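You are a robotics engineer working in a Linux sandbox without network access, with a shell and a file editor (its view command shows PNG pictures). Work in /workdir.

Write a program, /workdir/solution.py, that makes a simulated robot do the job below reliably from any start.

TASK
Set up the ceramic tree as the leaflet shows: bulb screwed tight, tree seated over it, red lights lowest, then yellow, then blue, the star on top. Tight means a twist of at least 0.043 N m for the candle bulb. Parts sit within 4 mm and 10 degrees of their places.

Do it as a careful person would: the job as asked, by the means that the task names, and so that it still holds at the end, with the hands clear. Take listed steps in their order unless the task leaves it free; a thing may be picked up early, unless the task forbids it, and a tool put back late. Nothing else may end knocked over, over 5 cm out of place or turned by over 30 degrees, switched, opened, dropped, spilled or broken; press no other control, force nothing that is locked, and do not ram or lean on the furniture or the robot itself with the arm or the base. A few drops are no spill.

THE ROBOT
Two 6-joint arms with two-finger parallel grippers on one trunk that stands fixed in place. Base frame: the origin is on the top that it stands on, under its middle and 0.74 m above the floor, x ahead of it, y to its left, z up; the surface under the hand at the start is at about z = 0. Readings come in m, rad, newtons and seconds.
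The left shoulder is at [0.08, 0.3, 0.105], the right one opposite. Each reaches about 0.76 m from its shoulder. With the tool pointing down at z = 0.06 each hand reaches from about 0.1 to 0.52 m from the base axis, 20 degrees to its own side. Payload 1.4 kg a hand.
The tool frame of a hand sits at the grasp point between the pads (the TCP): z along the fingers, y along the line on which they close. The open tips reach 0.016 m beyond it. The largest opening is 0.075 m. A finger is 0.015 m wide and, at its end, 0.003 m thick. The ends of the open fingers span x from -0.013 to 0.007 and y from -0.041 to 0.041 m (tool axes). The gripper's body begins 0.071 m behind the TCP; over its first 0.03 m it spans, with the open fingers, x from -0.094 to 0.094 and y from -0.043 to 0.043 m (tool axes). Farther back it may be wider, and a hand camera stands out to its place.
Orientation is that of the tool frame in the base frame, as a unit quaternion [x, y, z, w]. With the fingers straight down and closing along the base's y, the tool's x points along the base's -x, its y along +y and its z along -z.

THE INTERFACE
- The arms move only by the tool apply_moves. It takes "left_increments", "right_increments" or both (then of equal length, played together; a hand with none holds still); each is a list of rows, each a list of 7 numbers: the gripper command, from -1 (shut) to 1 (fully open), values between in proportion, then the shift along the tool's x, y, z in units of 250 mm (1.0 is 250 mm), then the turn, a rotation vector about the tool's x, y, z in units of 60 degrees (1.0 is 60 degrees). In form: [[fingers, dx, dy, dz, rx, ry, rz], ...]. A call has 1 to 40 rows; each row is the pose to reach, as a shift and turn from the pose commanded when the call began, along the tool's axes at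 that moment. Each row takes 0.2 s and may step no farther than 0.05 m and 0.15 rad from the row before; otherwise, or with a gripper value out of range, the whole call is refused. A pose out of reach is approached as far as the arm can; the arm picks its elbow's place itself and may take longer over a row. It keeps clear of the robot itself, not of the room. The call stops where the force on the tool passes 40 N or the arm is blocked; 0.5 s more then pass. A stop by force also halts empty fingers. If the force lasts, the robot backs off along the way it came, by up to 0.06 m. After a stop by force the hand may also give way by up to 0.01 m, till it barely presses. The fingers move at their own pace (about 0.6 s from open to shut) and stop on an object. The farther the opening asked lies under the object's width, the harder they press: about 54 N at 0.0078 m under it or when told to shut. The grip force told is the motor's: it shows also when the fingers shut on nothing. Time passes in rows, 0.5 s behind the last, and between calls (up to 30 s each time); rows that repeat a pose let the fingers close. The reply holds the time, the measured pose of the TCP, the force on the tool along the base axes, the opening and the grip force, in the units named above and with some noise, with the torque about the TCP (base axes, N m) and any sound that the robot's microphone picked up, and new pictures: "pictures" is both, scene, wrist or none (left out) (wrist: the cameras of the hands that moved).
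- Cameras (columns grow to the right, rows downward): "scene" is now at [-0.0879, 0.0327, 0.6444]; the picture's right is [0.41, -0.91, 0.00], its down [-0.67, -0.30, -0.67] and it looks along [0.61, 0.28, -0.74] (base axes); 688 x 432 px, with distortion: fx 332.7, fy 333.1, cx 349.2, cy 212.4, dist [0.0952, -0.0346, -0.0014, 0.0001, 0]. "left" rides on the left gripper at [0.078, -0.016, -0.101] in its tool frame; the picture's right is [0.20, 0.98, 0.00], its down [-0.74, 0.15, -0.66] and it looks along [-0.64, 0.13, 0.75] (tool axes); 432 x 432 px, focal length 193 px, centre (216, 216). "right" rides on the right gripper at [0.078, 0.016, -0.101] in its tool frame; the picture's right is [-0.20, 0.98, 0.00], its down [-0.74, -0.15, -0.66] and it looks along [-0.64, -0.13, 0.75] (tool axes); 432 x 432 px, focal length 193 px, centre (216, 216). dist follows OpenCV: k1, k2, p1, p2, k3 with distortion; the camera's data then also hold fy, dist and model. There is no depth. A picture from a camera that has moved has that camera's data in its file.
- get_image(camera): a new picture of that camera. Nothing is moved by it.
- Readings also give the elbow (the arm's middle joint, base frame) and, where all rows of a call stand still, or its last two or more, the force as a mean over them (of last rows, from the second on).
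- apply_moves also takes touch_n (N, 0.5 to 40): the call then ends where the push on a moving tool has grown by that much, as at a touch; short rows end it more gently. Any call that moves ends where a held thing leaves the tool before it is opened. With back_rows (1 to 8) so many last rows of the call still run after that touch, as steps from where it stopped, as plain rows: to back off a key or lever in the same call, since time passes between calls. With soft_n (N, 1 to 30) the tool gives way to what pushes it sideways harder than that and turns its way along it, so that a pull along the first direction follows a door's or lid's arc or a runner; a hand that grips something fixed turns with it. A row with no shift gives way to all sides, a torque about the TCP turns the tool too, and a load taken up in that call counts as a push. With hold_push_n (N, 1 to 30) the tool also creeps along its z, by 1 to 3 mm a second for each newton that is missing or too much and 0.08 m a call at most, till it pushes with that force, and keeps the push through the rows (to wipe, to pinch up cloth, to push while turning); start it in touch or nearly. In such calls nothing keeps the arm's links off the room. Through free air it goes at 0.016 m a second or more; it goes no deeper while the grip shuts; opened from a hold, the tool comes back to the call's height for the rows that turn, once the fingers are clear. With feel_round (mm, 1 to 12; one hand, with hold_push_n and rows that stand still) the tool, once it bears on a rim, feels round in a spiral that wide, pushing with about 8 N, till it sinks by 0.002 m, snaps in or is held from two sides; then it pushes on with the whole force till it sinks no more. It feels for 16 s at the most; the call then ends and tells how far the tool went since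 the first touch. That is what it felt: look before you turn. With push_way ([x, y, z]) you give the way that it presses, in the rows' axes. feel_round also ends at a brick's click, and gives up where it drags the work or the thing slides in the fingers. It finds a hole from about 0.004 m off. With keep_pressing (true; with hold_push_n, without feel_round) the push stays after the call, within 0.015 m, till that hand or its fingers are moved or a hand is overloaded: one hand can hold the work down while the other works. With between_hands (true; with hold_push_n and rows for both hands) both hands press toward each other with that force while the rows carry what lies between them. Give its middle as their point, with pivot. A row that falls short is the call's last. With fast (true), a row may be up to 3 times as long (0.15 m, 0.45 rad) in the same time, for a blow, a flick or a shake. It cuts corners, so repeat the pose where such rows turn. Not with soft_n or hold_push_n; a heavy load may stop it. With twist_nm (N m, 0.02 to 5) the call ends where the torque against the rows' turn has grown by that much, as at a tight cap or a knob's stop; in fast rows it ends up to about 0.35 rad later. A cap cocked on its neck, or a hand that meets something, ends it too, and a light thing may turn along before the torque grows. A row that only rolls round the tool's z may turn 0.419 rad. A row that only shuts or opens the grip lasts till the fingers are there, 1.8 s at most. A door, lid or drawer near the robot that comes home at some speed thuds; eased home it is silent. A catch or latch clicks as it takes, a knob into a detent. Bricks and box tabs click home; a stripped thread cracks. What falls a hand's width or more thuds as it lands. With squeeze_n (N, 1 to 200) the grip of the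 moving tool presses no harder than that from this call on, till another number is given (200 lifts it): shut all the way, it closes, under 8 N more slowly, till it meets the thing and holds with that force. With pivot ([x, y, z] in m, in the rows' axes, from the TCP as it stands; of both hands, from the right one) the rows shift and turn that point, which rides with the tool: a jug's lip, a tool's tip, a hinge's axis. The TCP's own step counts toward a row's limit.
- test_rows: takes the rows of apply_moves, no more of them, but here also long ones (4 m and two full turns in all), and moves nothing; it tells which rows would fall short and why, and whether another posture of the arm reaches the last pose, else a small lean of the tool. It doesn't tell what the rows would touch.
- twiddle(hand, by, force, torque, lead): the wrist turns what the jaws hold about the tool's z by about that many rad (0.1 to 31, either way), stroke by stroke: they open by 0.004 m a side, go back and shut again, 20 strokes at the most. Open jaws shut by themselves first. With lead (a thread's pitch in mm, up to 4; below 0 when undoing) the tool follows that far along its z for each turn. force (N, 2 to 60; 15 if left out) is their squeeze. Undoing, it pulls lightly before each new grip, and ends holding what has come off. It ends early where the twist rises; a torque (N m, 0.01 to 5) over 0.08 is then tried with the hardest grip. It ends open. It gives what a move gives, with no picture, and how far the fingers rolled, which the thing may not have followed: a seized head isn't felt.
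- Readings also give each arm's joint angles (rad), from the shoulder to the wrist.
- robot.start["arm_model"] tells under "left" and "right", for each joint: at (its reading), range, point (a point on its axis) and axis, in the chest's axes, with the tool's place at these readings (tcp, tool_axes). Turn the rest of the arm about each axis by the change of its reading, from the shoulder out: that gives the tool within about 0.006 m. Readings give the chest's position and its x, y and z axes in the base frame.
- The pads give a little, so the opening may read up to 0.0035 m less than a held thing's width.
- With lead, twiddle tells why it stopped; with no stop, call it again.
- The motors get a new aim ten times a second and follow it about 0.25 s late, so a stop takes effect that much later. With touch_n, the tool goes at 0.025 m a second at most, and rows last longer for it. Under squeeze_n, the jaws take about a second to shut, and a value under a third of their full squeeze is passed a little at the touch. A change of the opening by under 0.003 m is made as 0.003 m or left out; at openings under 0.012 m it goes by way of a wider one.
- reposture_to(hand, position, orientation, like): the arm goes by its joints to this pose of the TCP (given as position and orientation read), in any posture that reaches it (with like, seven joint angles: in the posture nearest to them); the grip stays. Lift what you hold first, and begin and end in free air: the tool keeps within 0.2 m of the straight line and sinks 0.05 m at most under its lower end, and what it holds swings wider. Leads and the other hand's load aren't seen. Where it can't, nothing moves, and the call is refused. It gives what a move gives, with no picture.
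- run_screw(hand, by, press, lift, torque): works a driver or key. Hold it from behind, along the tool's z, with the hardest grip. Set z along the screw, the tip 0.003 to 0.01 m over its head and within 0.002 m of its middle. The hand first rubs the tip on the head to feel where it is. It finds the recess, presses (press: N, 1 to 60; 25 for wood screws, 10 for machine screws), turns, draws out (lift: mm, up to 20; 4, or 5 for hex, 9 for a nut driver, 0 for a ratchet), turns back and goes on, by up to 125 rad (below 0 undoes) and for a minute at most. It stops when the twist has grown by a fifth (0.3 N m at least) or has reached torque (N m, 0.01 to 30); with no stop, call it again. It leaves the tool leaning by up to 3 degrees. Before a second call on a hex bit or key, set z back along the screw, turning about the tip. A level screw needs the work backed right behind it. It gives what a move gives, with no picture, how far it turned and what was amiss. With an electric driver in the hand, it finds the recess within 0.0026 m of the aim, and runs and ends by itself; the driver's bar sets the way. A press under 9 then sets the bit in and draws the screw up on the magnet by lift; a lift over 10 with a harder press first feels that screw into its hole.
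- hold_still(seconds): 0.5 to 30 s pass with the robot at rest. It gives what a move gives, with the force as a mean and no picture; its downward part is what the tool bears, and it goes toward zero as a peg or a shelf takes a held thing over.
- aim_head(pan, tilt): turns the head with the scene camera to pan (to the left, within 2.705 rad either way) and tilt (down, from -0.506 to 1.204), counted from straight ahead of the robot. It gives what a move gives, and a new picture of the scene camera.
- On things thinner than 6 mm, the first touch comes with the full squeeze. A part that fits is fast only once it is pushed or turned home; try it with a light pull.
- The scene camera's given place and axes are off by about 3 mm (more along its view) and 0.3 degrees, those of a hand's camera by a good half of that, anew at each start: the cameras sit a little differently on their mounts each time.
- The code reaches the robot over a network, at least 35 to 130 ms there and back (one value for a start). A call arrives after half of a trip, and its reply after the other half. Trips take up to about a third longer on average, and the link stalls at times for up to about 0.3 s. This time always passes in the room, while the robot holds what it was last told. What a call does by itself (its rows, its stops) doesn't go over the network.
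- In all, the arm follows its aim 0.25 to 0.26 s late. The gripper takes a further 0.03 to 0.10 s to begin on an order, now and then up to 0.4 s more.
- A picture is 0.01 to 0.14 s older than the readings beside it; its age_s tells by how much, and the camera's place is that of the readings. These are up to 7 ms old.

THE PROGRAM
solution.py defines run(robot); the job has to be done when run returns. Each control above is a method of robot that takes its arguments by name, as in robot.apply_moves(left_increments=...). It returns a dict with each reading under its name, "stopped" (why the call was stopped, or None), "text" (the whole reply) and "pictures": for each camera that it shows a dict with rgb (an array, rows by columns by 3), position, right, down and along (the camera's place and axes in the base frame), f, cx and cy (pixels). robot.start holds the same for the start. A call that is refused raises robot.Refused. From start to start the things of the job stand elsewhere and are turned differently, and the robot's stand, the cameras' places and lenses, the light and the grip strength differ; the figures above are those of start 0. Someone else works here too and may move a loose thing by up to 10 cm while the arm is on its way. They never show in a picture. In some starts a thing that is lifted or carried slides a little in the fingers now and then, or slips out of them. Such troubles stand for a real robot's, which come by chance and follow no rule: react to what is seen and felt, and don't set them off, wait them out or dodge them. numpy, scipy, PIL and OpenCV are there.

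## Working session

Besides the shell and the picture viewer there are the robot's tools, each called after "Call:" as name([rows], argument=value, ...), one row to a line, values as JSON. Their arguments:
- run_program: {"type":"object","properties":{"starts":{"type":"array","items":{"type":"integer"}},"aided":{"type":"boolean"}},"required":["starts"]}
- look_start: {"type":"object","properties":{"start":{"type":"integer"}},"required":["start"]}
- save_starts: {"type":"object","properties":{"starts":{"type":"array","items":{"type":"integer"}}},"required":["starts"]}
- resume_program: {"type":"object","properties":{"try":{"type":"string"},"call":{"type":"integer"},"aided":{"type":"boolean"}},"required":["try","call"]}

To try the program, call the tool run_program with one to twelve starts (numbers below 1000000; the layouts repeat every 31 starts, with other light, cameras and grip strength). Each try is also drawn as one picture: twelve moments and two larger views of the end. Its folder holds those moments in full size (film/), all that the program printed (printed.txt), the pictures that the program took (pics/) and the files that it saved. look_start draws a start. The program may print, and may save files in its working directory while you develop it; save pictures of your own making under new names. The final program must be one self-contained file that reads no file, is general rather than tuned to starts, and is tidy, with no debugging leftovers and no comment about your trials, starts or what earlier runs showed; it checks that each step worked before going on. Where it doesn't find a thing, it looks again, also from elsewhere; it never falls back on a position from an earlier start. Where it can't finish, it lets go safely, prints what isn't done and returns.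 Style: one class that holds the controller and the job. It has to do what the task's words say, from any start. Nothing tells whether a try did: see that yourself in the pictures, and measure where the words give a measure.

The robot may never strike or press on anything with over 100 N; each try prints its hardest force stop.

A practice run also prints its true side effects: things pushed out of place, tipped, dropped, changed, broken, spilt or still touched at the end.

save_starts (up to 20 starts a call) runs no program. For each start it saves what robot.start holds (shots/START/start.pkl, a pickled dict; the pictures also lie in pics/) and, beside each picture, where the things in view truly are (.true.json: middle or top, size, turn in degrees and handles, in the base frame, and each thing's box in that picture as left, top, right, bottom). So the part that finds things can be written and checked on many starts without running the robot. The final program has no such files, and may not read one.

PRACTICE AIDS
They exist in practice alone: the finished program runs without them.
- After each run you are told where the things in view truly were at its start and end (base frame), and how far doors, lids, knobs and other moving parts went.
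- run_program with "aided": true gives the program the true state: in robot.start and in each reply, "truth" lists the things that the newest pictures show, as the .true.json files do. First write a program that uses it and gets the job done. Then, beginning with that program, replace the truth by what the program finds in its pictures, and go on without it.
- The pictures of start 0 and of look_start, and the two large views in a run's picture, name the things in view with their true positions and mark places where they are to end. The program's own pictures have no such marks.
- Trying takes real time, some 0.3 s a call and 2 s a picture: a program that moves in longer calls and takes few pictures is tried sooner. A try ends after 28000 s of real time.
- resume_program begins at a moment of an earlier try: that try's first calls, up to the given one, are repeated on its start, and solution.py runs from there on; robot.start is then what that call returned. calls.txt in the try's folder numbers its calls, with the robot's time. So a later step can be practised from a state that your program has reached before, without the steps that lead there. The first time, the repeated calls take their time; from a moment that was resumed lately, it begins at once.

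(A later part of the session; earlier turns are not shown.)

```bash
cd /workdir; sed -n 1,420p src/g_job.py
```

```text
    # ------------------------------------------------------------ the steps

    def room(self, points, name):
        """How far the foot or the tree would stay from all else, standing at these points."""
        gaps = distances(points * [1, 1, 0], self.obstacles([name, *self.riders(name)]))
        radius = 0.068 if name == 'foot' else 0.08
        return np.minimum(gaps, TABLE_LEFT + 0.02 - points[..., 1]) - radius

    def barred(self):
        """Whether the leaflet stands across the place where the work is to begin."""
        return not self.seats and distances(WORKPLACE, self.obstacles(KIND)) < 0.07

    def beside_leaflet(self, side, gap):
        """The tool pose with its fingers beside the leaflet's left (-1) or right (1) edge."""
        T = self.place('leaflet')
        T = pose(rz(yaw_of(T)), T[:3, 3] * [1, 1, 0])
        return T @ aim((side * (0.217 + gap), -0.005, 0.14), 90 * DEG, 35 * DEG)

    def shove_leaflet(self, side, glide, goal):
        """Pushes the leaflet by one of its edges until its middle is abreast of a point."""
        for _ in range(12):
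            way = -side * heading(yaw_of(self.place('leaflet')))
            distance = min((goal - self.spot('leaflet')) @ way, 0.05)
            if distance < 8 * MM:
                glide(self.beside_leaflet(side, 0.03))
                return
            glide(self.beside_leaflet(side, -distance))
            self.local['leaflet'] = shifted(self.local['leaflet'], distance * way)
            self.loosen('leaflet', ON_TABLE + PROPPED_UP)
            if not self.seek(self.picture('scene'), 'leaflet'):
                break
        raise RuntimeError('the leaflet does not slide as it should')

    def clear_leaflet(self):
        """Slides the leaflet to the right, out of the left arm's way."""
        home = self.homes.setdefault('leaflet', self.place('leaflet'))
        self.glide_right(RIGHT_TUCKED)
        self.opening = 0
        self.travel(self.joints_for(self.beside_leaflet(-1, 0.03)))
        self.shove_leaflet(-1, self.glide, np.array([home[0, 3], -0.21, 0]))
        self.opening = FULL_OPENING
        self.survey()

    def fetch_foot(self):
        """Slides the foot by its socket to where the hand can work all round it."""
        start = self.spot('foot')
        spots = start + np.mgrid[-20:6, -10:31, :1].reshape(3, -1).T * 0.01
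        spots = spots[self.room(spots, 'foot') > 0.02]
        costs = [abs(reach_of(p) - 0.47) + 0.1 * level_distance(p, start) for p in spots]
        least = min(self.room(start, 'foot') - 2 * MM, 0.008)
        routes = ([(start + goal) / 2 + bend * np.cross(unit(goal - start + 1e-9), UP), goal]
                  for goal in spots[np.argsort(costs)] for bend in (0, 0.02, -0.02, 0.04, 0.06))
        route = next((route for route in routes if self.room(
            np.linspace([start, route[0]], route, 10), 'foot').min() > least), None)
        if route and reach_of(route[-1]) < reach_of(start) - 0.015:
            rating, grasp = self.choose(around(start + 0.058 * UP, (48, 42, 36, 30)), 0.045,
                                        ['foot'])
            if rating < 0:
                raise RuntimeError('the hand cannot get at the foot')
            self.close_in('foot', grasp, 0.045)
            self.shut('foot')
            self.drag('foot', route)
        if reach_of(self.spot('foot')) > 0.56:
            raise RuntimeError('the foot is still too far away')

    def cup_grasps(self):
        """The grasps of the tree's upper cups that are within reach, each with a cost.

        Square and steep ones cost less; so does a bent elbow, as the stretched arm sways.
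        """
        tree, balls, obstacles = self.place('tree'), hand_balls(0.03), self.obstacles(['tree'])
        for cup, turn, pitch in itertools.product(CUPS[BLUE], range(-20, 21, 10),
                                                  (20, 14, 8, 2, -4)):
            out = tree[:3, :3] @ unit(cup[:3, 3] * [1, 1, 0])
            azimuth = outward(tree[:3, 3]) + turn * DEG
            askew = abs(wrap(bearing(-out) - azimuth))
            short = (7 + 4 * askew) * MM * heading(azimuth)
            grasp = aim(tree[:3, 3] + 0.046 * out + 0.105 * UP - short, azimuth, pitch * DEG)
            if askew < 50 * DEG and self.rate(grasp, balls, obstacles) > 0:
                stretch = max(0.9 - self.joints_for(grasp)[2], 0)
                yield 20 * askew + abs(turn) / 5 - pitch / 2 + 150 * stretch ** 2, grasp

    def fetch_tree(self):
        """Slides the tree by one of its upper cups to where its neck is within reach."""
        for _ in range(4):
            start = self.spot('tree')
            if reach_of(start) < 0.695:
                return
            options, least = [], min(self.room(start, 'tree') - 2 * MM, 0.005)
            balls, obstacles = hand_balls(0.03), self.obstacles(['tree'])
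            for (cost, grasp), slant in itertools.product(self.cup_grasps(), range(-72, 25, 24)):
                way = outward(start) + slant * DEG
                cost += 0.2 * abs(slant)
                for shift in np.arange(-0.02, -0.2, -0.02)[:, None] * heading(way):
                    room, reach = self.room(start + shift, 'tree'), reach_of(start + shift)
                    if room < least or self.rate(shifted(grasp, shift), balls, obstacles) < 3:
                        break
                    cost += 4 * max(5 - room / MM, 0)
                    options.append((cost + max(reach, 0.68) / MM, grasp, start + shift))
                    if reach < 0.68:
                        break
            if not options:
                break
            _, grasp, goal = min(options, key=lambda option: option[0])
            self.close_in('tree', grasp, 0.03)
            self.shut('cup')
            self.drag('tree', [goal])
        raise RuntimeError('the tree is still too far away')

    def pick(self, name, grasp):
        """Draws a part out of the hole in which it stands."""
        host = self.parent[name]
        self.close_in(host, grasp, OPENING[KIND[name]])
        self.shut(name, 15 if name == 'bulb' else 45)
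        self.loosen(name, self.in_grip(name, spread(0.2, 0.4, 0.2, 1.5, 0.5, 1.5)))
        self.glance(host, name)
        self.attach(name, 'tool')
        self.loosen(name, self.in_grip(name, spread(0.2, 0.2, 0.2, 1, 0.7, 1)))
        self.glide(shifted(self.place('tool'), 0.02 * UP), 0.003)
        self.glide(shifted(self.place('tool'), 0.04 * UP))
        self.check_grip(name)
        self.glance(host, name)

    def holding(self, name, like, point):
        """The tool's pose, much like the given one, that holds a thing upright at a point."""
        T = upright(like @ self.local[name])
        return pose(T[:3, :3], point) @ inv(self.local[name])

    def plan_holding(self, name, host, seat, turns=range(-85, 86, 5)):
        """The best way to hold the part in the hand into a seat: its rating and the tool's pose."""
        point = (self.place(host) @ seat)[:3, 3]
        poses = [self.holding(name, T, point) for T in around(point, [50], turns=turns)]
        return self.choose(poses, GRIP_WIDTH[KIND[name]] + 7 * MM)

    def insert(self, name, host, seat, like):
        """Lowers the held part into a hole of its host, until its tip is well inside.

        It aims a little short, as the wrist gives way forward but hardly backward.
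        """
        along = heading(bearing(like[:3, 2]))

        def mouth(nudge):
            return (self.place(host) @ seat)[:3, 3] + (CUP_DEPTH * UP + nudge * along) * MM

        def goal(height, nudge):
            return self.holding(name, like, mouth(nudge) + height * MM * UP)

        def sunk():
            return (mouth(0) - self.spot(name))[2] / MM

        def look():
            self.check_grip(name)
            self.loosen(name, self.in_grip(name, spread(0.1, 0.05, 0.1, 0.2, 0.3, 0.2)))
            self.look(host, name)

        def hover(height, nudge, tolerance):
            for _ in range(3):
                self.settle(goal(height, nudge), 0.7 * tolerance * MM)
                look()
                if level_distance(self.spot(name), mouth(nudge)) < tolerance * MM:
                    return

        self.travel(self.joints_for(goal(24, 0)), host)
        hover(14, -1, 3)
        for nudge in (-0.8, -2.3, 0.7, -3.8, 2.2, 4):
            hover(3, nudge, 0.8)
            self.free_bias = self.bias
            for depth, enough in ((5.5, 3), (10.5, 6)):
                self.glide(goal(-depth, nudge), 2 * MM, free=False)
                if sunk() < enough:
                    self.press(-2 * UP)
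                if sunk() < 3:
                    break
            look()
            if sunk() > 5.5 and level_distance(self.spot(name), mouth(0)) < 6 * MM:
                return
            self.glide(shifted(self.place('tool'), (sunk() + 6) * MM * UP), 3 * MM)
        raise RuntimeError(f'the {name} does not go in')

    def plan_screwing(self):
        """The pitch at which the hand swings farthest about the bulb, and that swing's ends."""
        point = self.spot('foot') + 0.076 * UP
        return max(((pitch, *self.span(point, pitch * DEG, 0.036, ['foot', 'bulb']))
                    for pitch in (58, 54, 50, 46)),
                   key=lambda plan: (plan[2] - plan[1]) / DEG + 3 * plan[0])

    def set_bulb(self):
        """Takes the bulb from the board and sets it into the socket."""
        if self.parent['bulb'] != 'tool':
            self.fetch_foot()
            self.fetch_tree()
            grasps = around(self.spot('bulb') + 0.032 * UP, self.plan_screwing()[:1])
            self.pick('bulb', self.choose(grasps, OPENING[GLASS], ['bulb'])[1])
        seat = shifted(BULB_SEAT, 3.5 * MM * UP)
        self.insert('bulb', 'foot', seat, self.plan_holding('bulb', 'foot', seat)[1])
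        self.assume('bulb', 'foot', shifted(BULB_SEAT, BULB_THREAD * UP), IN_HOLE)

    def screw_bulb(self):
        """Swings the hand round the bulb, stroke by stroke, until it is down and resists."""
        pitch, low, high = self.plan_screwing()

        def grasp(azimuth, push=0.0):
            return aim(self.spot('bulb') + (0.032 - push) * UP, azimuth, pitch * DEG)

        def down():
            return self.local['bulb'][2, 3] < BULB_SEAT[2, 3] + 1.2 * MM

        def tight():
            return down() and len(twists) > 2 and np.mean(twists[-3:]) > TIGHT_READING

        twists, squeeze = [], 15
        if self.opening:
            self.close_in('foot', grasp(high), 0.036, (0.035, 0))
        for _ in range(20):
            if self.opening:
                self.settle(grasp(high), MM)
                self.shut('bulb', squeeze)
            for azimuth in np.linspace(bearing(self.place('tool')[:3, 2]), low, 5)[1:]:
                self.glide(grasp(azimuth, 2 * MM), free=False)
                twists.append(self.reply['left_torque'][2])
                if tight():
                    break
            self.let_go(0.036)
            self.loosen('foot', spread(1, 1, 0, 0, 0, 12 if max(twists) > TIGHT_READING else 2))
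            self.loosen('bulb', spread(0, 0, 1, 0, 0, 0))
            self.settle(grasp(high), 2 * MM)
            self.look('foot', 'bulb')
            if tight():
                self.seats['bulb'] = BULB_SEAT
                self.back_off(0.06)
                self.glance('foot')
                return
            if down():
                squeeze = min(squeeze + 3, 27)
        raise RuntimeError('the bulb does not get tight')

    def detour(self, start):
        """The shift of the middle of the tree's way to the foot that clears the leaflet."""
        way, parts = self.spot('foot') - start, np.linspace(0.2, 0.8, 4)[:, None]
        line, leaflet = start + way * parts + 0.11 * UP, self.obstacles(KIND)
        bends = np.outer((0, 0.02, -0.02, 0.04, -0.04), np.cross(unit(way + 1e-9), UP))
        return max(bends, key=lambda bend: min(
            distances(line + bend * np.sin(math.pi * parts), leaflet).min(), 0.095))

    def grip_tree(self):
        """Grips the tree by its neck, so that it can be carried to the foot, and bears it."""
        self.fetch_tree()
        start, end = self.spot('tree'), self.spot('foot')
        turn = wrap(yaw_of(self.place('foot')) - yaw_of(self.place('tree')), 90 * DEG)
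        balls, obstacles = hand_balls(0.045), self.obstacles(['tree'])
        options = []
        for pitch, side in itertools.product((20, 15, 10), range(-30, 31, 5)):
            azimuth = outward(start) + side * DEG
            poses = [aim(start + (end - start) * part + (0.174 + height) * UP,
                         azimuth + turn * part, pitch * DEG)
                     for part, height in ((0, 0), (0.3, 0.11), (1, 0.11))]
            rating = min(self.rate(T, balls, obstacles, 0.02) for T in poses)
            options.append((rating + 0.2 * pitch - 0.05 * abs(side), poses[0]))
        self.close_in('tree', max(options, key=lambda option: option[0])[1], 0.045)
        self.shut('tree')
        self.attach('tree', 'tool')
        self.load = TREE_WEIGHT * UP
        self.follow([self.q] * 8, free=False)
        self.loosen('play', spread(2, 1, 2, 0.5, 0.5, 0.5))

    def seat_tree(self):
        """Lowers the tree over the bulb, and turns it to and fro till it sinks onto the foot."""
        if self.parent['tree'] != 'tool':
            self.grip_tree()
        start = self.spot('tree') * [1, 1, 0]
        turn = wrap(yaw_of(self.place('foot')) - yaw_of(self.place('tree')), 90 * DEG)
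        bend = self.detour(start)

        def goal(part, height, wiggle=0):
            tree, foot = self.place('tree'), self.place('foot')
            yaw = yaw_of(foot) - turn * (1 - part)
            yaw = yaw_of(tree) + wrap(yaw - yaw_of(tree), 90 * DEG) + wiggle * DEG
            point = start + (foot[:3, 3] - start) * part + bend * math.sin(math.pi * part)
            return pose(rz(yaw), point + height * UP) @ inv(self.local['tree'])

        def look():
            self.check_grip('tree')
            self.loosen('tree', self.in_grip('tree', spread(0.5, 0.2, 0.5, 0.5, 2, 0.5)))
            self.glance('tree')
            view = self.picture('scene')
            if self.see(view, 'foot') is False:
                self.seek(view, 'foot')
            self.see(view, 'tree')

        def seated():
            return self.spot('tree')[2] < TREE_SEAT[2, 3] + 3.5 * MM

        stages = [(1, 0.05), (1, 0.045)]
        if level_distance(start, self.spot('foot')) > 0.012 or self.spot('tree')[2] > 0.07:
            stages[:0] = (0.3, 0.11), (0.65, 0.11), (1, 0.11), (1, 0.105), (1, 0.07)
        if self.spot('tree')[2] < 0.02:
            stages[:0] = (0, 0.02), (0.1, 0.06)
        self.load = TREE_WEIGHT * UP
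        for part, height in stages:
            self.settle(goal(part, height), (1 if part == 1 else 4) * MM)
            look()
        self.glide(goal(1, 0.022), 3 * MM, free=False)
        self.load = np.zeros(3)
        for wiggle in (0, 5, -5, 10, -10, 18, -18, 30, -30, 0):
            self.glide(goal(1, 0.022, wiggle), 3 * MM, free=False)
            look()
            if seated():
                break
        self.let_go(0.05)
        self.attach('tree', None)
        self.loosen('tree', spread(2, 2, 3, 1, 1, 2))
        self.loosen('foot', spread(2, 2, 0, 0, 0, 2))
        self.back_off()
        self.look('tree')
        self.travel(PARKED)
        for camera in ('scene', 'left'):
            self.glance('tree', 'foot', camera=camera)
        if not seated() or level_distance(self.spot('tree'), self.spot('foot')) > 6 * MM:
            raise RuntimeError('the tree does not sit on its foot')
        self.seats['tree'], self.homes['tree'] = TREE_SEAT, self.spot('tree')
        self.assume('foot', 'tree', inv(TREE_SEAT), IN_HOLE)

    def turn_tree(self, angle):
        """Turns the tree, with its foot, on the table by one swing of the hand about its neck."""
        neck = self.spot('tree') + 0.176 * UP
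        first, last = self.span(neck, 25 * DEG, 0.045, ['tree'])[::1 if angle > 0 else -1]
        self.close_in('tree', aim(neck, first, 25 * DEG), 0.045, (0.035, 0))
        self.shut('tree')
        start, neck = yaw_of(self.place('tree')), self.spot('tool')
        homeward = (self.homes['tree'] - self.spot('tree')).clip(-6 * MM, 6 * MM) * [1, 1, 0]
        for azimuth in np.linspace(first, last, 5)[1:]:
            neck = neck + homeward / 4
            self.glide(aim(neck, azimuth, 25 * DEG))
            self.local['tree'] = self.local['tree'] @ pose(rz(0.15 * (last - first)))
            self.loosen('tree', spread(3, 3, 0.3, 0.5, 0.5, 6))
            self.look('tree')
            if abs(wrap(yaw_of(self.place('tree')) - start)) > abs(angle) - 8 * DEG:
                break
        self.let_go(0.045)
        self.back_off()
        self.stand('tree')

    def free_cups(self, colour):
        return [cup for cup in CUPS[colour]
                if not any(np.array_equal(cup, seat) for seat in self.seats.values())]

    def plan_light(self, colour):
        """The light and grasp that leave the hand most room, also at a cup, and their rating."""
        waiting = [name for name in PARTS[colour] if name not in self.seats]
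        waiting = [name for name in waiting if self.parent[name] == 'tree'] or waiting
        cups = [(self.place('tree') @ cup)[:3, 3] + 0.029 * UP for cup in self.free_cups(colour)]
        plans = []
        for pitch in (54, 50, 46, 42):
            limit = max(self.choose(around(cup, [pitch], 2 * MM), 0.018)[0] for cup in cups)
            for name in waiting:
                grasps = around(self.spot(name) + 0.028 * UP, [pitch], 2 * MM)
                rating, grasp = self.choose(grasps, OPENING[colour], [name])
                if self.parent[name] == 'tree':
                    limit = rating
                plans.append((min(rating, limit) + 0.01 * rating, name, grasp))
        return max(plans, key=lambda plan: plan[0])

    def pick_light(self, colour):
        """Turns the tree until an empty cup is within reach, and takes a light for it."""
        for _ in range(6):
            rating, name, grasp = self.plan_light(colour)
            if rating > min(self.setbacks, 2):
                self.pick(name, grasp)
                return
            tree = self.place('tree')
            angles = np.array([wrap(bearing(-tree[:3, :3] @ cup[:3, 3]) - outward(tree[:3, 3]))
                               for cup in self.free_cups(colour)])
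            limit = (55 if colour == RED else 80) * DEG
            if np.abs(angles).max() < limit + 10 * DEG:
                limit = 0
            self.turn_tree(min((-side * ((side * angles % (2 * math.pi)).max() - limit)
                                for side in (-1, 1)), key=abs))
        raise RuntimeError('no empty cup comes within reach')

    def set_light(self, colour):
        """Sets one more light of this colour into its ring of cups."""
        if not self.riders('tool'):
            self.pick_light(colour)
        name = self.riders('tool')[0]
        rating, like, cup = max(((*self.plan_holding(name, 'tree', cup), cup)
                                 for cup in self.free_cups(colour)), key=lambda plan: plan[0])
        self.set_part(name, cup, rating, like)

    def set_part(self, name, seat, rating, like):
        """Sets the held part into the tree, or back into the board if its grip won't do."""
        if rating < -2:
            self.put_back(name)
            raise RuntimeError(f'the {name} needs a new grip')
        self.insert(name, 'tree', seat, like)
        self.leave(name, 'tree', seat)
        self.seats[name] = seat

    def put_back(self, name):
        self.insert(name, 'board', HOLES[name], self.plan_holding(name, 'board', HOLES[name])[1])
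        self.leave(name, 'board', HOLES[name])

    def leave(self, name, host, seat):
        """Lets a part drop home in its hole, and sees that it has."""
        yaw = yaw_of(inv(self.place(host)) @ self.place(name))
        self.let_go(max(GRIP_WIDTH[KIND[name]] + 7 * MM, 0.018))
        self.assume(name, host, seat @ pose(rz(yaw)), spread(0.4, 0.4, 2, 2.5, 2.5, 4))
        self.back_off(0.05 if name == 'star' else 0.035)
        if not all(self.glance(host, name)):
            self.back_off(0.035)
            self.look(host, name)
        if self.local[name][2, 3] > seat[2, 3] + 3 * MM:
            raise RuntimeError(f'the {name} has not dropped home')

    def set_star(self):
        """Takes the star by its faces and sets it on top, in line with two yellow lights."""
        top = self.spot('tree') + 0.213 * UP
        line = wrap(yaw_of(self.place('tree')) - outward(top), math.pi / 2) / DEG
        if self.parent['star'] != 'tool':
            middle = self.spot('star') + 0.036 * UP
            face = wrap(yaw_of(self.place('star')) - outward(middle), math.pi) / DEG
```

```bash
cd /workdir; sed -n 420,530p src/g_job.py; cat src/f_motion.py
```

```text
            face = wrap(yaw_of(self.place('star')) - outward(middle), math.pi) / DEG
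            plans = []
            for pitch, askew in itertools.product((42, 38, 34, 30), range(-30, 31, 10)):
                one, grasp = self.choose(around(middle, [pitch], turns=[face + askew]),
                                         OPENING[ORANGE], ['star'])
                two, _ = self.choose(around(top, [pitch], turns=[line]), 0.02, ['star'])
                plans.append((min(one, two) - 0.1 * abs(askew), grasp))
            self.pick('star', max(plans, key=lambda plan: plan[0])[1])
        plan = self.plan_holding('star', 'tree', STAR_SEAT, [line - 90, line, line + 90])
        self.set_part('star', STAR_SEAT, *plan)

    # ------------------------------------------------------------ the whole job

    def undone(self):
        return [name for name in ORDER if name not in self.seats]

    def inspect(self):
        """Looks with the hand clear, through both cameras, whether all parts are still on."""
        self.travel(PARKED)
        views = [self.picture(camera) for camera in ('scene', 'left')]
        if not any([self.see(view, 'tree') for view in views]):
            raise RuntimeError('the tree is not seen where it should be')
        for name in ORDER[2:]:
            shown = [self.shows(view, name) for view in views]
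            if False in shown and True not in shown:
                del self.seats[name], self.parent[name]
        self.finished = not self.undone()

    def advance(self):
        """Does the next step of the job."""
        name = next(iter(self.undone()), None)
        lost = [part for part in HOLES if part not in self.parent]
        if lost:
            raise RuntimeError(f'the {lost[0]} is lost')
        if self.barred():
            self.clear_leaflet()
        elif name is None:
            self.inspect()
        elif name == 'bulb':
            if self.parent[name] != 'foot':
                self.set_bulb()
            self.screw_bulb()
        elif name == 'tree':
            self.seat_tree()
        elif name == 'star':
            self.set_star()
        else:
            self.set_light(KIND[name])

    def recover(self):
        """Frees the hand after a setback and finds out anew where things are."""
        for name in self.riders('tool'):
            if self.opening or self.reply['left_grip_width'] < 3 * MM:
                del self.parent[name]
            elif name == 'tree':
                return
            else:
                self.glide(shifted(self.place('tool'), 0.015 * UP), 0.003)
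        if not self.opening and not self.riders('tool'):
            self.let_go(self.reply['left_grip_width'] + 0.012)
        self.load, self.bias = np.zeros(3), np.zeros(6)
        self.back_off()
        self.seek(self.picture('scene'), 'tree')
        self.survey()
        if self.setbacks % 2 == 0:
            for name in self.riders('tool'):
                self.put_back(name)

    def wind_up(self):
        """Puts down what is still in the hand and takes the arm out of the way."""
        for name in self.riders('tool'):
            if name in HOLES:
                with contextlib.suppress(RuntimeError):
                    self.put_back(name)
        for name in self.riders('tool'):
            with contextlib.suppress(RuntimeError):
                self.lower(self.spot(name)[2])
        with contextlib.suppress(RuntimeError):
            if not self.opening:
                self.let_go(self.reply['left_grip_width'] + 0.02)
                self.back_off()
            self.travel(PARKED)

    def work(self):
        """Goes through the job, trying a step again after a setback."""
        prepare = self.survey
        while not self.finished and self.setbacks < MOST_SETBACKS:
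            try:
                if prepare:
                    prepare()
                self.advance()
                prepare, self.setbacks = None, 0
            except (RuntimeError, ValueError) as setback:
                print(f'Setback: {setback}.')
                prepare = self.recover
                self.setbacks += 1
        if self.finished:
            print('The tree is set up.')
        else:
            self.wind_up()
            print(f"Not done: {', '.join(self.undone()) or 'the last check'}.")

def run(robot):
    job = TreeJob(robot)
    job.find_camera()
    job.work()
    # ------------------------------------------------------------ moving the arm

    def joints_for(self, T, margin=0.0):
        """The readings at which the tool truly has this pose; None if it is out of reach."""
        q = self.q
        for _ in range(3):
            q = solve(T @ inv(self.place('tool', q)) @ forward(q), -0.05)
            if q is None:
                return None
        return q if joint_room(q) >= margin else None

    def drive(self, commands, **options):
        """Sends joint commands to the arm as rows."""
        corners = np.clip([self.command, *commands], *JOINT_RANGE.T)
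        commands = joint_path(corners, 0.03) + [corners[-1]]
        for first in range(0, len(commands), 40):
            start, batch = forward(self.command), commands[first:first + 40]
            rows = [np.r_[2 * self.opening / FULL_OPENING - 1,
                          between(start, forward(q)) / ROW_UNITS].tolist() for q in batch]
            self.call('apply_moves', left_increments=rows, **options)
            self.command = batch[-1]
            if self.reply['stopped']:
                self.command, self.bias = self.q, np.zeros(6)
                raise RuntimeError(f"the arm stopped: {self.reply['stopped']}")

    def glide_right(self, T):
        """Moves the right hand, shut, along a straight line."""
        steps = np.linspace(0, between(self.right_command, T) / ROW_UNITS, 21)[1:]
        self.call('apply_moves', right_increments=[[-1, *row] for row in steps.tolist()])
        self.right_command = right_pose(self.reply) if self.reply['stopped'] else T
        if self.reply['stopped']:
            raise RuntimeError(f"the right arm stopped: {self.reply['stopped']}")

    def follow(self, path, free=True):
        """Leads the joints along a path, commanding beyond it by what the soft joints give.

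        In free air, part of what is missing at the end is added to the commands that follow.
        Gives the distance by which the tool misses the path's end.
        """
        self.renew_play(1 - math.exp(-np.abs(np.diff([self.q, *path], axis=0)).sum() / 0.8))
        J = jacobian(path[-1])
        lead = self.bias + self.load @ J / JOINT_STIFFNESS
        self.drive(path + np.linspace(self.command - self.q, lead, len(path) + 1)[1:])
        missing = path[-1] - self.q
        distance = np.linalg.norm(J @ missing)
        if free:
            self.bias = (self.bias + 0.6 * missing / max(1, distance / 0.01)).clip(-0.12, 0.12)
        return distance

    def glide(self, T, pace=0.01, free=True):
        """Moves the tool along a straight line."""
        here = self.place('tool')
        change = between(here, T)
        count = 4 + int(max(np.linalg.norm(change[:3]), 0.15 * np.linalg.norm(change[3:])) / pace)
        path = [self.joints_for(here @ twist(change * (i + 1) / count)) for i in range(count)]
        if path[-1] is None:
            raise RuntimeError('a pose is out of reach')
        self.follow([q for q in path if q is not None], free)

    def press(self, force):
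        """Leans on what the tool touches with a light force."""
        self.load = self.load + force
        self.follow([self.q] * 4, free=False)
        self.load = self.load - force

    def lower(self, distance):
        """Lowers the tool by up to a distance, until what it holds comes to rest."""
        start = self.place('tool')
        for depth in np.linspace(0, distance, 2 + int(abs(distance) / 0.01)):
            self.glide(shifted(start, -depth * UP), free=False)
            if self.spot('tool')[2] > start[2, 3] - depth + 0.012:
                return

    def miss(self, T):
        return np.linalg.norm((self.spot('tool') - T[:3, 3]) * [1, 1, 0.5])

    def settle(self, T, tolerance):
        """Glides to a pose until the tool is there or something holds it back."""
        for count in range(7):
            self.glide(T)
            if self.miss(T) < tolerance or count and self.miss(T) > 8 * MM:
                return

    def obstacles(self, ignored=()):
        """The pillars of the things that stand about, and the leaflet's pose."""
        stack = [moved(self.place(name), np.array(PILLARS[KIND[name]]) * MM) for name in self.things()
                 if name not in ('leaflet', *ignored, *self.riders('tool'))]
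        leaflet = self.place('leaflet') if 'leaflet' in self.parent else pose(p=-UP)
        return np.vstack([np.zeros((0, 4)), *stack]), leaflet

    def balls(self):
        """Balls that fill the hand and the part in it."""
        held = [moved(self.local[name], np.array([(0, 0, 3, 3), (0, 0, 16, 7)]) * MM)
                for name in self.riders('tool')]
        return np.vstack([hand_balls(max(self.reply['left_grip_width'], self.opening)), *held])

    def route_to(self, goal):
        """The shortest of some raised paths to the joint angles that keeps clear of the things."""
        if goal is None:
            raise RuntimeError('a pose is out of reach')
        balls, obstacles = self.balls(), self.obstacles()
        lifts = [np.array([0, -shoulder, elbow, 0, 0, 0]) for shoulder, elbow
                 in ((0, 0), (0.1, 0), (0.25, 0.25), (0.3, 0.1), (0.55, 0.35), (0.65, 0.15))]
        best = -1, None
        for one, two in sorted(itertools.product(lifts, lifts), key=lambda v: -v[0][1] - v[1][1]):
            corners = np.clip([self.q, self.q + one, goal + two, goal], *JOINT_RANGE.T)
            corners = corners[[True, one.any(), two.any(), True]]
            tools = [self.place('tool', q) for q in [self.q, *joint_path(corners, 5 * MM)]]
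            gaps = np.array([clearance(moved(T, balls), obstacles) for T in tools])
            points = np.array(tools)[:, :3, 3]
            wanted = np.minimum(*(gaps[i] + 0.2 * np.linalg.norm(points - points[i], axis=1)
                                  for i in (0, -1))).clip(None, 0.025)
            best = max(best, ((gaps - wanted).min(), corners), key=lambda option: option[0])
            if best[0] > -2 * MM:
                break
        path = joint_path(best[1], 0.025)
        return joint_path([self.q, path[0]], 0.01) + path[1:]

    def travel(self, goal, toward=None):
        """Moves through free air to the joint angles.

        The tree is tall enough to be hit if it has been moved, so the last stretch toward it goes
        in short legs, with a look if the hand is pushed aside or the tree stands without its foot.
        """
        path = self.route_to(goal)
        if toward != 'tree':
            self.follow(path)
            return
        place, first = self.spot('tree'), max(len(path) - 4, 1)
        for end in range(first, len(path) + 1):
            pushed = self.follow(path[:end] if end == first else [path[end - 1]] * 2) > 8 * MM
            if pushed or end == first or 'tree' not in self.seats:
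                if False in self.glance('tree') or level_distance(self.spot('tree'), place) > 0.012:
                    self.follow(path[:end][:-4:-1])
                    raise RuntimeError('the tree has moved')

    def rate(self, T, balls, obstacles, hover=0.05):
        """How well the hand gets to a pose, as a clearance in mm; below 0 it doesn't."""
        rating = 8
        for U in (T, withdrawn(T, hover)):
            q = self.joints_for(U)
            if q is None:
                return -99
            rating = min(rating, clearance(moved(U, balls), obstacles) / MM + 1,
                         (joint_room(q) - 0.06) * 60)
        return rating

    def choose(self, poses, opening, ignored=()):
        """The one of some tool poses that leaves the hand most room: its rating and the pose.

        Steep and straight poses are preferred; after setbacks, other good ones get their turn.
        """
        balls = np.vstack([hand_balls(opening), hand_balls(opening / 2)])
        obstacles, options = self.obstacles(ignored), []
        for T in poses:
            rating = self.rate(T, balls, obstacles)
            turn = abs(wrap(bearing(T[:3, 2]) - outward(T[:3, 3])))
            change = (rating > 3) * self.setbacks * self.chance.random()
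            options.append((rating - 1.2 * turn - 7 * T[2, 2] + 2 * change, rating, T))
        return max(options, key=lambda option: option[0])[1:]

    def span(self, point, pitch, opening, ignored):
        """The lowest and highest azimuth between which the hand can swing about a point."""
        balls, obstacles = hand_balls(opening), self.obstacles(ignored)

        def free(azimuth):
            return self.rate(aim(point, azimuth, pitch), balls, obstacles, 0.035) > 2

        return [[outward(point), *itertools.takewhile(
            free, outward(point) + side * np.arange(0, 61, 5) * DEG)][-1] for side in (-1, 1)]

    def close_in(self, name, grasp, opening, stops=(0.05, 0.02, 0)):
        """Brings the open hand to a grasp, which moves with the thing as the pictures show it."""
        self.opening = opening
        start = self.spot(name)
        grasp = inv(self.place(name)) @ grasp
        self.travel(self.joints_for(withdrawn(self.place(name) @ grasp, stops[0])), name)
        for distance in stops:
            tolerance = 0.8 * MM + distance / 12
            for _ in range(3):
                self.settle(withdrawn(self.place(name) @ grasp, distance), tolerance)
                self.look(name)
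                if level_distance(self.spot(name), start) > 0.025:
                    raise RuntimeError(f'the {name} has moved')
                if self.miss(withdrawn(self.place(name) @ grasp, distance)) < 2 * tolerance:
                    break

    def shut(self, name, squeeze=200):
        """Shuts the fingers and checks that they stop at the thing's width."""
        self.opening, self.free_bias = 0, self.bias
        self.drive([self.command] * 3, squeeze_n=squeeze)
        self.check_grip(name)

    def check_grip(self, name):
        if abs(self.reply['left_grip_width'] - GRIP_WIDTH[KIND.get(name, name)]) > 3.5 * MM:
            raise RuntimeError(f'the {name} is not in the grip')

    def let_go(self, opening):
        """Takes all push out of the arm, then opens the fingers."""
        self.load, self.bias = np.zeros(3), self.free_bias
        self.follow([self.q] * 3, free=False)
        self.opening = opening
        self.drive([self.command] * 3)

    def back_off(self, distance=0.05):
        for part in (1, 0.7, 0.4):
            T = withdrawn(self.place('tool'), distance * part)
            if self.joints_for(T) is not None:
                return self.glide(T, 0.006)

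    def drag(self, name, route):
        """Slides the gripped thing over the table along a route."""
        grip = self.place('tool')
        offset, turn = grip[:3, 3] - self.spot(name), -outward(grip[:3, 3])
        for goal in route:
            for _ in range(10):
                way = (goal - self.spot(name)) * [1, 1, 0]
                if np.linalg.norm(way) < 7 * MM:
                    break
                before = self.spot('tool')
                point = before + unit(way) * min(np.linalg.norm(way), 0.04)
                point[2] = offset[2]
                self.load = 1.5 * unit(way) + UP
                self.glide(pose(rz(turn + outward(point)) @ grip[:3, :3], point), 0.005)
                shift = (self.spot('tool') - before) * [1, 1, 0]
                self.local[name] = shifted(self.local[name], shift)
                self.loosen(name, spread(4, 4, 0.3, 0.5, 0.5, 6))
                self.look(name)
        self.let_go(self.reply['left_grip_width'] + 0.02)
        self.back_off()
        self.stand(name)

    def stand(self, name):
        """Looks at a thing that has been let go and stands on the table."""
        T = self.place(name)
        T = pose(rz(yaw_of(T)), T[:3, 3] * [1, 1, 0])
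        self.assume(name, None, T @ self.footing(name), ON_TABLE)
        self.look(name)
```

```bash
cd /workdir; cat src/e_belief.py
```

```text
# ---------------------------------------------------------------- the job

PARTS = {GLASS: ['bulb'], ORANGE: ['star'],
         **{colour: [f'{word} light {i}' for i in (1, 2, 3, 4)]
            for colour, word in ((RED, 'red'), (YELLOW, 'yellow'), (BLUE, 'blue'))}}
ORDER = ['bulb', 'tree', *PARTS[RED], *PARTS[YELLOW], *PARTS[BLUE], 'star']
HOLES = {name: pose(p=np.array([*hole, 4 if colour == GLASS else 6]) * MM)
         for colour, names in PARTS.items() for name, hole in zip(names, BOARD_HOLES[colour])}
KIND = {'leaflet': 'leaflet', 'board': 'board', 'foot': 'foot', 'tree': 'tree',
        **{name: colour for colour, names in PARTS.items() for name in names}}
MARKS = {'leaflet': [(96, -73, 41, 28, GREEN), (-107, -76, 36, 17, GREEN), (46, 13, 190, 15, GREEN),
                     (-57, -37, 103, 20, GREEN), (146, 10, 185, 18, GREEN),
                     *[(x, -85, 20, 24, WHITE) for x in (-185, 0, 185)]],
         'board': [(x, y, 27, 6, colour) for colour in CUPS for x, y in BOARD_HOLES[colour]]
         + [(80, -30, 32, 11, WHITE), (80, 35, 42, 10, ORANGE)],
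         'foot': [(0, 0, 20, 60, WHITE)] * 2 + [(0, 0, 48, 10, DARK)],
         'tree': [(0, 0, z, r, GREEN) for z, r in ((20, 55), (70, 42), (115, 28), (170, 12))]}
# How much of its outline has to show for a thing to count as seen, and as seen beyond doubt.
LEAST_SHARE = {'leaflet': 0.28, 'board': 0.34, 'foot': 0.48, 'tree': 0.4, GLASS: 0.42, ORANGE: 0.34,
               **dict.fromkeys(CUPS, 0.34)}
SURE_SHARE = 0.53

# The chain of frames from the table to the hand's camera, and how far each may be off.
ARM = {'base': spread(6, 6, 6, 1.2, 1.2, 0.7), 0: spread(0.5, 0.5, 0.5, 0.5, 0.5, 0.7),
       1: spread(1, 1, 1, 0.3, 0.7, 0.3), 2: spread(1, 1, 1, 0.3, 0.7, 0.3),
       3: spread(1, 1, 1, 0.3, 2.5, 0.3), 4: spread(0.7, 0.7, 0.7, 0.3, 0.3, 2),
       5: spread(0.7, 0.7, 0.7, 0.5, 0.5, 2), 'play': spread(0.8, 0.8, 0.8, 0.25, 0.25, 0.25),
       'tool': spread(0, 0, 0, 0, 0, 0), 'left': spread(1.5, 1.5, 1.7, 0.2, 0.2, 0.2)}
SLOT = {name: slice(6 * i, 6 * i + 6) for i, name in enumerate([*ARM, 'scene', *KIND])}
ON_TABLE = spread(10, 10, 0.3, 0.2, 0.2, 6)
PROPPED_UP = spread(0, 0, 8, 2, 2, 0)
PUSHED = spread(40, 40, 0, 0, 0, 12)
IN_HOLE = spread(0.2, 0.2, 0.3, 0.5, 0.5, 2)
SLID = spread(4, 1, 4, 4, 12, 4)

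PARKED = solve(aim((0.27, 0.28, 0.2), -35 * DEG, 65 * DEG))
RIGHT_TUCKED = aim((0.27, -0.33, 0.19), 0, 65 * DEG)
WORKPLACE = np.array([0.5, 0.13, 0.03])
TABLE_LEFT = 0.28
TREE_WEIGHT = 4.5
MOST_SETBACKS = 6
# Twice the twist that is asked for, on top of what the joints' friction shows in the reading.
TIGHT_READING = 2 * 0.043 + 0.045
GRIP_WIDTH = {'foot': 0.021, 'tree': 0.022, 'cup': 0.015, GLASS: 0.021, ORANGE: 0.007,
              **dict.fromkeys(CUPS, 0.0115)}
OPENING = {GLASS: 0.038, ORANGE: 0.04, **dict.fromkeys(CUPS, 0.024)}


class TreeJob:
    """The controller of the left arm and the job that it does."""

    def __init__(self, robot):
        self.robot = robot
        self.read(robot.start)
        self.command, self.right_command = self.q, right_pose(self.reply)
        self.bias = self.free_bias = np.zeros(6)
        self.load = np.zeros(3)
        self.opening = FULL_OPENING
        self.parent = {**dict(zip(ARM, [None, *ARM])), 'scene': None}
        self.local = {name: np.eye(4) for name in SLOT}
        self.doubt = np.zeros((6 * len(SLOT), 6 * len(SLOT)))
        for name, doubt in {**ARM, 'scene': spread(3, 3, 5, 0.3, 0.3, 0.3)}.items():
            self.loosen(name, doubt)
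        self.head = np.eye(4)
        self.seats, self.homes, self.finished = {}, {}, False
        self.setbacks, self.chance = 0, np.random.default_rng(0)

    # ------------------------------------------------------------ where things are

    def read(self, reply):
        """Takes in a reply, refining its rounded joint angles by the TCP's position."""
        q = np.delete(reply['left_joint angles'], 2)
        J, miss = jacobian(q), reply['left_position'] - forward(q)[:3, 3]
        self.q = q + J.T @ np.linalg.solve(J @ J.T + 0.05 * np.eye(3), miss)
        self.reply = reply

    def call(self, control, **arguments):
        try:
            self.read(getattr(self.robot, control)(**arguments))
        except self.robot.Refused as refusal:
            raise RuntimeError(f'the robot refuses: {refusal}') from refusal

    def chain(self, name, q=None):
        """The pose of each frame on the way from the table to the named one."""
        steps = {'scene': self.head}
        names = [name]
        while self.parent[names[0]] is not None:
            names.insert(0, self.parent[names[0]])
        if names[0] == 'base':
            steps = dict(zip([*range(6), 'tool'], link_steps(self.q if q is None else q)))
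        moves = [steps[n] @ self.local[n] if n in steps else self.local[n] for n in names]
        return dict(zip(names, itertools.accumulate(moves, np.matmul)))

    def place(self, name, q=None):
        return self.chain(name, q)[name]

    def spot(self, name):
        return self.place(name)[:3, 3]

    def things(self):
        return [name for name in KIND if name in self.parent]

    def riders(self, host):
        return [name for name in self.things() if self.parent[name] == host]

    def slopes(self, name, reference):
        """How the errors of all frames show in the pose of one frame as seen from another."""
        slopes, back = np.zeros((6, len(self.doubt))), inv(self.place(name))
        for end, sign in ((name, 1), (reference, -1)):
            for link, T in ({} if end is None else self.chain(end)).items():
                slopes[:, SLOT[link]] += sign * adjoint(back @ T)
        return slopes

    def loosen(self, name, doubt):
        self.doubt[SLOT[name], SLOT[name]] += doubt

    def in_grip(self, name, doubt):
        """A doubt given about the TCP in the tool's axes, as a doubt of the gripped thing."""
        carry = adjoint(inv(self.place(name)) @ self.place('tool'))
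        return carry @ doubt @ carry.T

    def assume(self, name, host, T, doubt):
        """Takes a thing to be at a pose on its host, whatever was known of it."""
        self.parent[name], self.local[name] = host, T
        self.doubt[SLOT[name]] = self.doubt[:, SLOT[name]] = 0
        self.loosen(name, doubt)

    def attach(self, name, host):
        """From now on the thing moves with this host."""
        change = np.eye(len(self.doubt))
        change[SLOT[name]] = self.slopes(name, host)
        self.doubt = change @ self.doubt @ change.T
        T = self.place(name)
        self.parent[name], self.local[name] = host, T if host is None else inv(self.place(host)) @ T

    def renew_play(self, share):
        """The play in the arm's joints takes a new value as they move."""
        kept = 1 - share
        self.local['play'] = twist(between(np.eye(4), self.local['play']) * kept)
        self.doubt[SLOT['play']] *= kept
        self.doubt[:, SLOT['play']] *= kept
        self.loosen('play', ARM['play'] * (1 - kept ** 2))

    def picture(self, camera):
        if camera not in self.reply['pictures']:
            self.drive([], pictures='scene' if camera == 'scene' else 'wrist')
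        view = make_view(self.reply['pictures'].pop(camera))
        view.camera = camera
        if camera == 'scene':
            self.head = view.told
        self.renew_play(0.04)
        return view

    def mesh(self, names, frame):
        back = inv(self.place(frame))
        return joined([placed(MESHES[KIND[name]], back @ self.place(name)) for name in names])

    def cover(self, view, hidden):
        """The depth in the picture of the robot and of all things but the given ones."""
        back = inv(self.place(view.camera))
        tool = back @ self.place('tool')
        meshes = [placed(hand_mesh(self.reply['left_grip_width']), tool)]
        if view.camera == 'scene':
            meshes.append(placed(arm_mesh(self.q), tool @ inv(forward(self.q))))
        meshes += [self.mesh([name], view.camera) for name in self.things() if name not in hidden]
        return cv2.erode(render(view, joined(meshes))[0], np.ones((5, 5))) + 4 * MM

    def sight(self, view, name, slack=0):
        """Fits a thing, with the parts on it, to a picture; None if too little of it is in sight.

        slack adds to the doubt about the thing's place. After a setback, a fainter fit will do
        if it lies just where the thing is expected.
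        """
        own = [name] + [part for part in self.riders(name) if part in HOLES]
        expected = inv(self.place(view.camera)) @ self.place(name)
        slopes = self.slopes(name, view.camera)
        doubt = slopes @ self.doubt @ slopes.T + slack + fit_error(view, expected, name in HOLES)
        found = match(view, self.mesh(own, name), expected, doubt, self.cover(view, own))
        if found is None or found.count < (20 if name in HOLES else 60):
            return None
        found.name, found.slack, found.slopes, found.prior = name, slack, slopes, doubt
        found.change = between(expected, found.pose)
        lenience = 0.8 if self.setbacks and found.surprise < 2 and not np.any(slack) else 1
        found.good = found.share > LEAST_SHARE[KIND[name]] * lenience and found.surprise < 6
        return found

    def believe(self, found):
        """The Kalman filter's update with a fit."""
        self.loosen(found.name, found.slack)
        gain = self.doubt @ found.slopes.T @ np.linalg.inv(found.prior)
        for name, slot in SLOT.items():
            self.local[name] = self.local[name] @ twist(gain[slot] @ found.change)
        self.doubt -= gain @ (found.prior - found.doubt) @ gain.T
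        self.doubt = (self.doubt + self.doubt.T) / 2

    def see(self, view, name):
        """Looks for a thing where it should be, then around there.

        Gives True if it is found, False if it is missing and None if its place is out of sight.
        """
        found = self.sight(view, name)
        if found is None:
            return None
        strained = not found.good or found.surprise > 4
        if (strained or found.share < SURE_SHARE) and self.parent[name] in (None, 'tool'):
            slack = self.in_grip(name, SLID) if self.parent[name] else PUSHED
            wider = self.sight(view, name, slack)
            if wider and wider.good and wider.share > found.share + (-0.05 if strained else 0.08):
                found = wider
        if found.good:
            self.believe(found)
        return bool(found.good)

    def glance(self, *names, camera='left'):
        """Takes a picture and learns what it shows of these things."""
        view = self.picture(camera)
        return [self.see(view, name) for name in names]

    def look(self, *names):
        """Takes a picture with the hand's camera, in which these things have to show."""
        for name, seen in zip(names, self.glance(*names)):
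            if not seen:
                raise RuntimeError(f'the {name} is not seen where it should be')

    def shows(self, view, name):
        """Whether a part's colour shows at its place in a picture; None if that is hidden."""
        mask = render(view, self.mesh([name], view.camera))[0] + 5 * MM < self.cover(view, [name])
        return bool(view.suits[mask, KIND[name]].mean() > 0.15) if mask.sum() > 20 else None

    def find_camera(self):
        """Learns how the hand's camera sits from the open fingers in its picture."""
        view = self.picture('left')
        fingers = finger_mesh(self.reply['left_grip_width'])
        tool = inv(view.told) @ forward(self.q)
        found = fit(view, fingers, tool, ARM['left'], reaches=(8, 4, 2, 2))
        carry = adjoint(found.pose)
        self.assume('left', 'tool', inv(found.pose),
                    carry @ (found.doubt + spread(0.3, 0.2, 0.4, 0, 0, 0)) @ carry.T)

    def footing(self, name):
        """The pose, over its place on the table, of a thing that stands there."""
        return TREE_SEAT if name == 'tree' and name in self.seats else np.eye(4)

    def seek(self, view, name):
        """Searches the whole picture for a thing on the table; True if it is found."""
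        known = self.sight(view, name) if name in self.parent else None
        if known and known.good and known.share > SURE_SHARE:
            return self.see(view, name)
        yaws, doubt = np.arange(0, 360, 4) * DEG, ON_TABLE
        if name in ('foot', 'tree'):
            yaws, doubt = [yaw_of(self.local[name])], ON_TABLE + spread(0, 0, 0, 0, 0, 40)
        elif name == 'leaflet':
            doubt = ON_TABLE + PROPPED_UP
        before = self.parent.copy(), self.local.copy(), self.doubt.copy()
        if name not in self.parent and name == 'board':
            for part, hole in HOLES.items():
                self.assume(part, 'board', hole, IN_HOLE)
        fits, footing = [], self.footing(name)
        for T in search(view, inv(footing) @ self.place(view.camera), MARKS[name], yaws, 4):
            self.assume(name, None, footing @ T, doubt)
            found = self.sight(view, name)
            if found and found.good and found.share > LEAST_SHARE[name] + 0.1:
                fits.append((found, footing @ T))
        if not fits:
            self.parent, self.local, self.doubt = before
            return bool(known and self.see(view, name))
        found, self.local[name] = max(fits, key=lambda pair: pair[0].share)
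        self.believe(found)
        return True

    def survey(self):
        """Parks the arm and finds the board, the foot and the tree with both cameras."""
        self.travel(PARKED)
        names = wanted = [n for n in ('board', 'foot', 'tree') if self.parent.get(n) is None]
        for pan, tilt in ((0.1, 0.8), (-0.15, 0.7), (0.3, 0.9)):
            self.call('aim_head', pan=pan, tilt=tilt)
            view = self.picture('scene')
            self.seek(view, 'leaflet')
            wanted = [name for name in wanted if not self.seek(view, name)]
            if not wanted:
                break
        view = self.picture('left')
        for name in names:
            if name not in wanted:
                found = self.sight(view, name)
                if found and found.good:
                    self.believe(found)
        wanted = [name for name in wanted if not self.seek(view, name)]
        if wanted and not self.barred():
            raise RuntimeError(f'the {wanted[0]} is not found')
```

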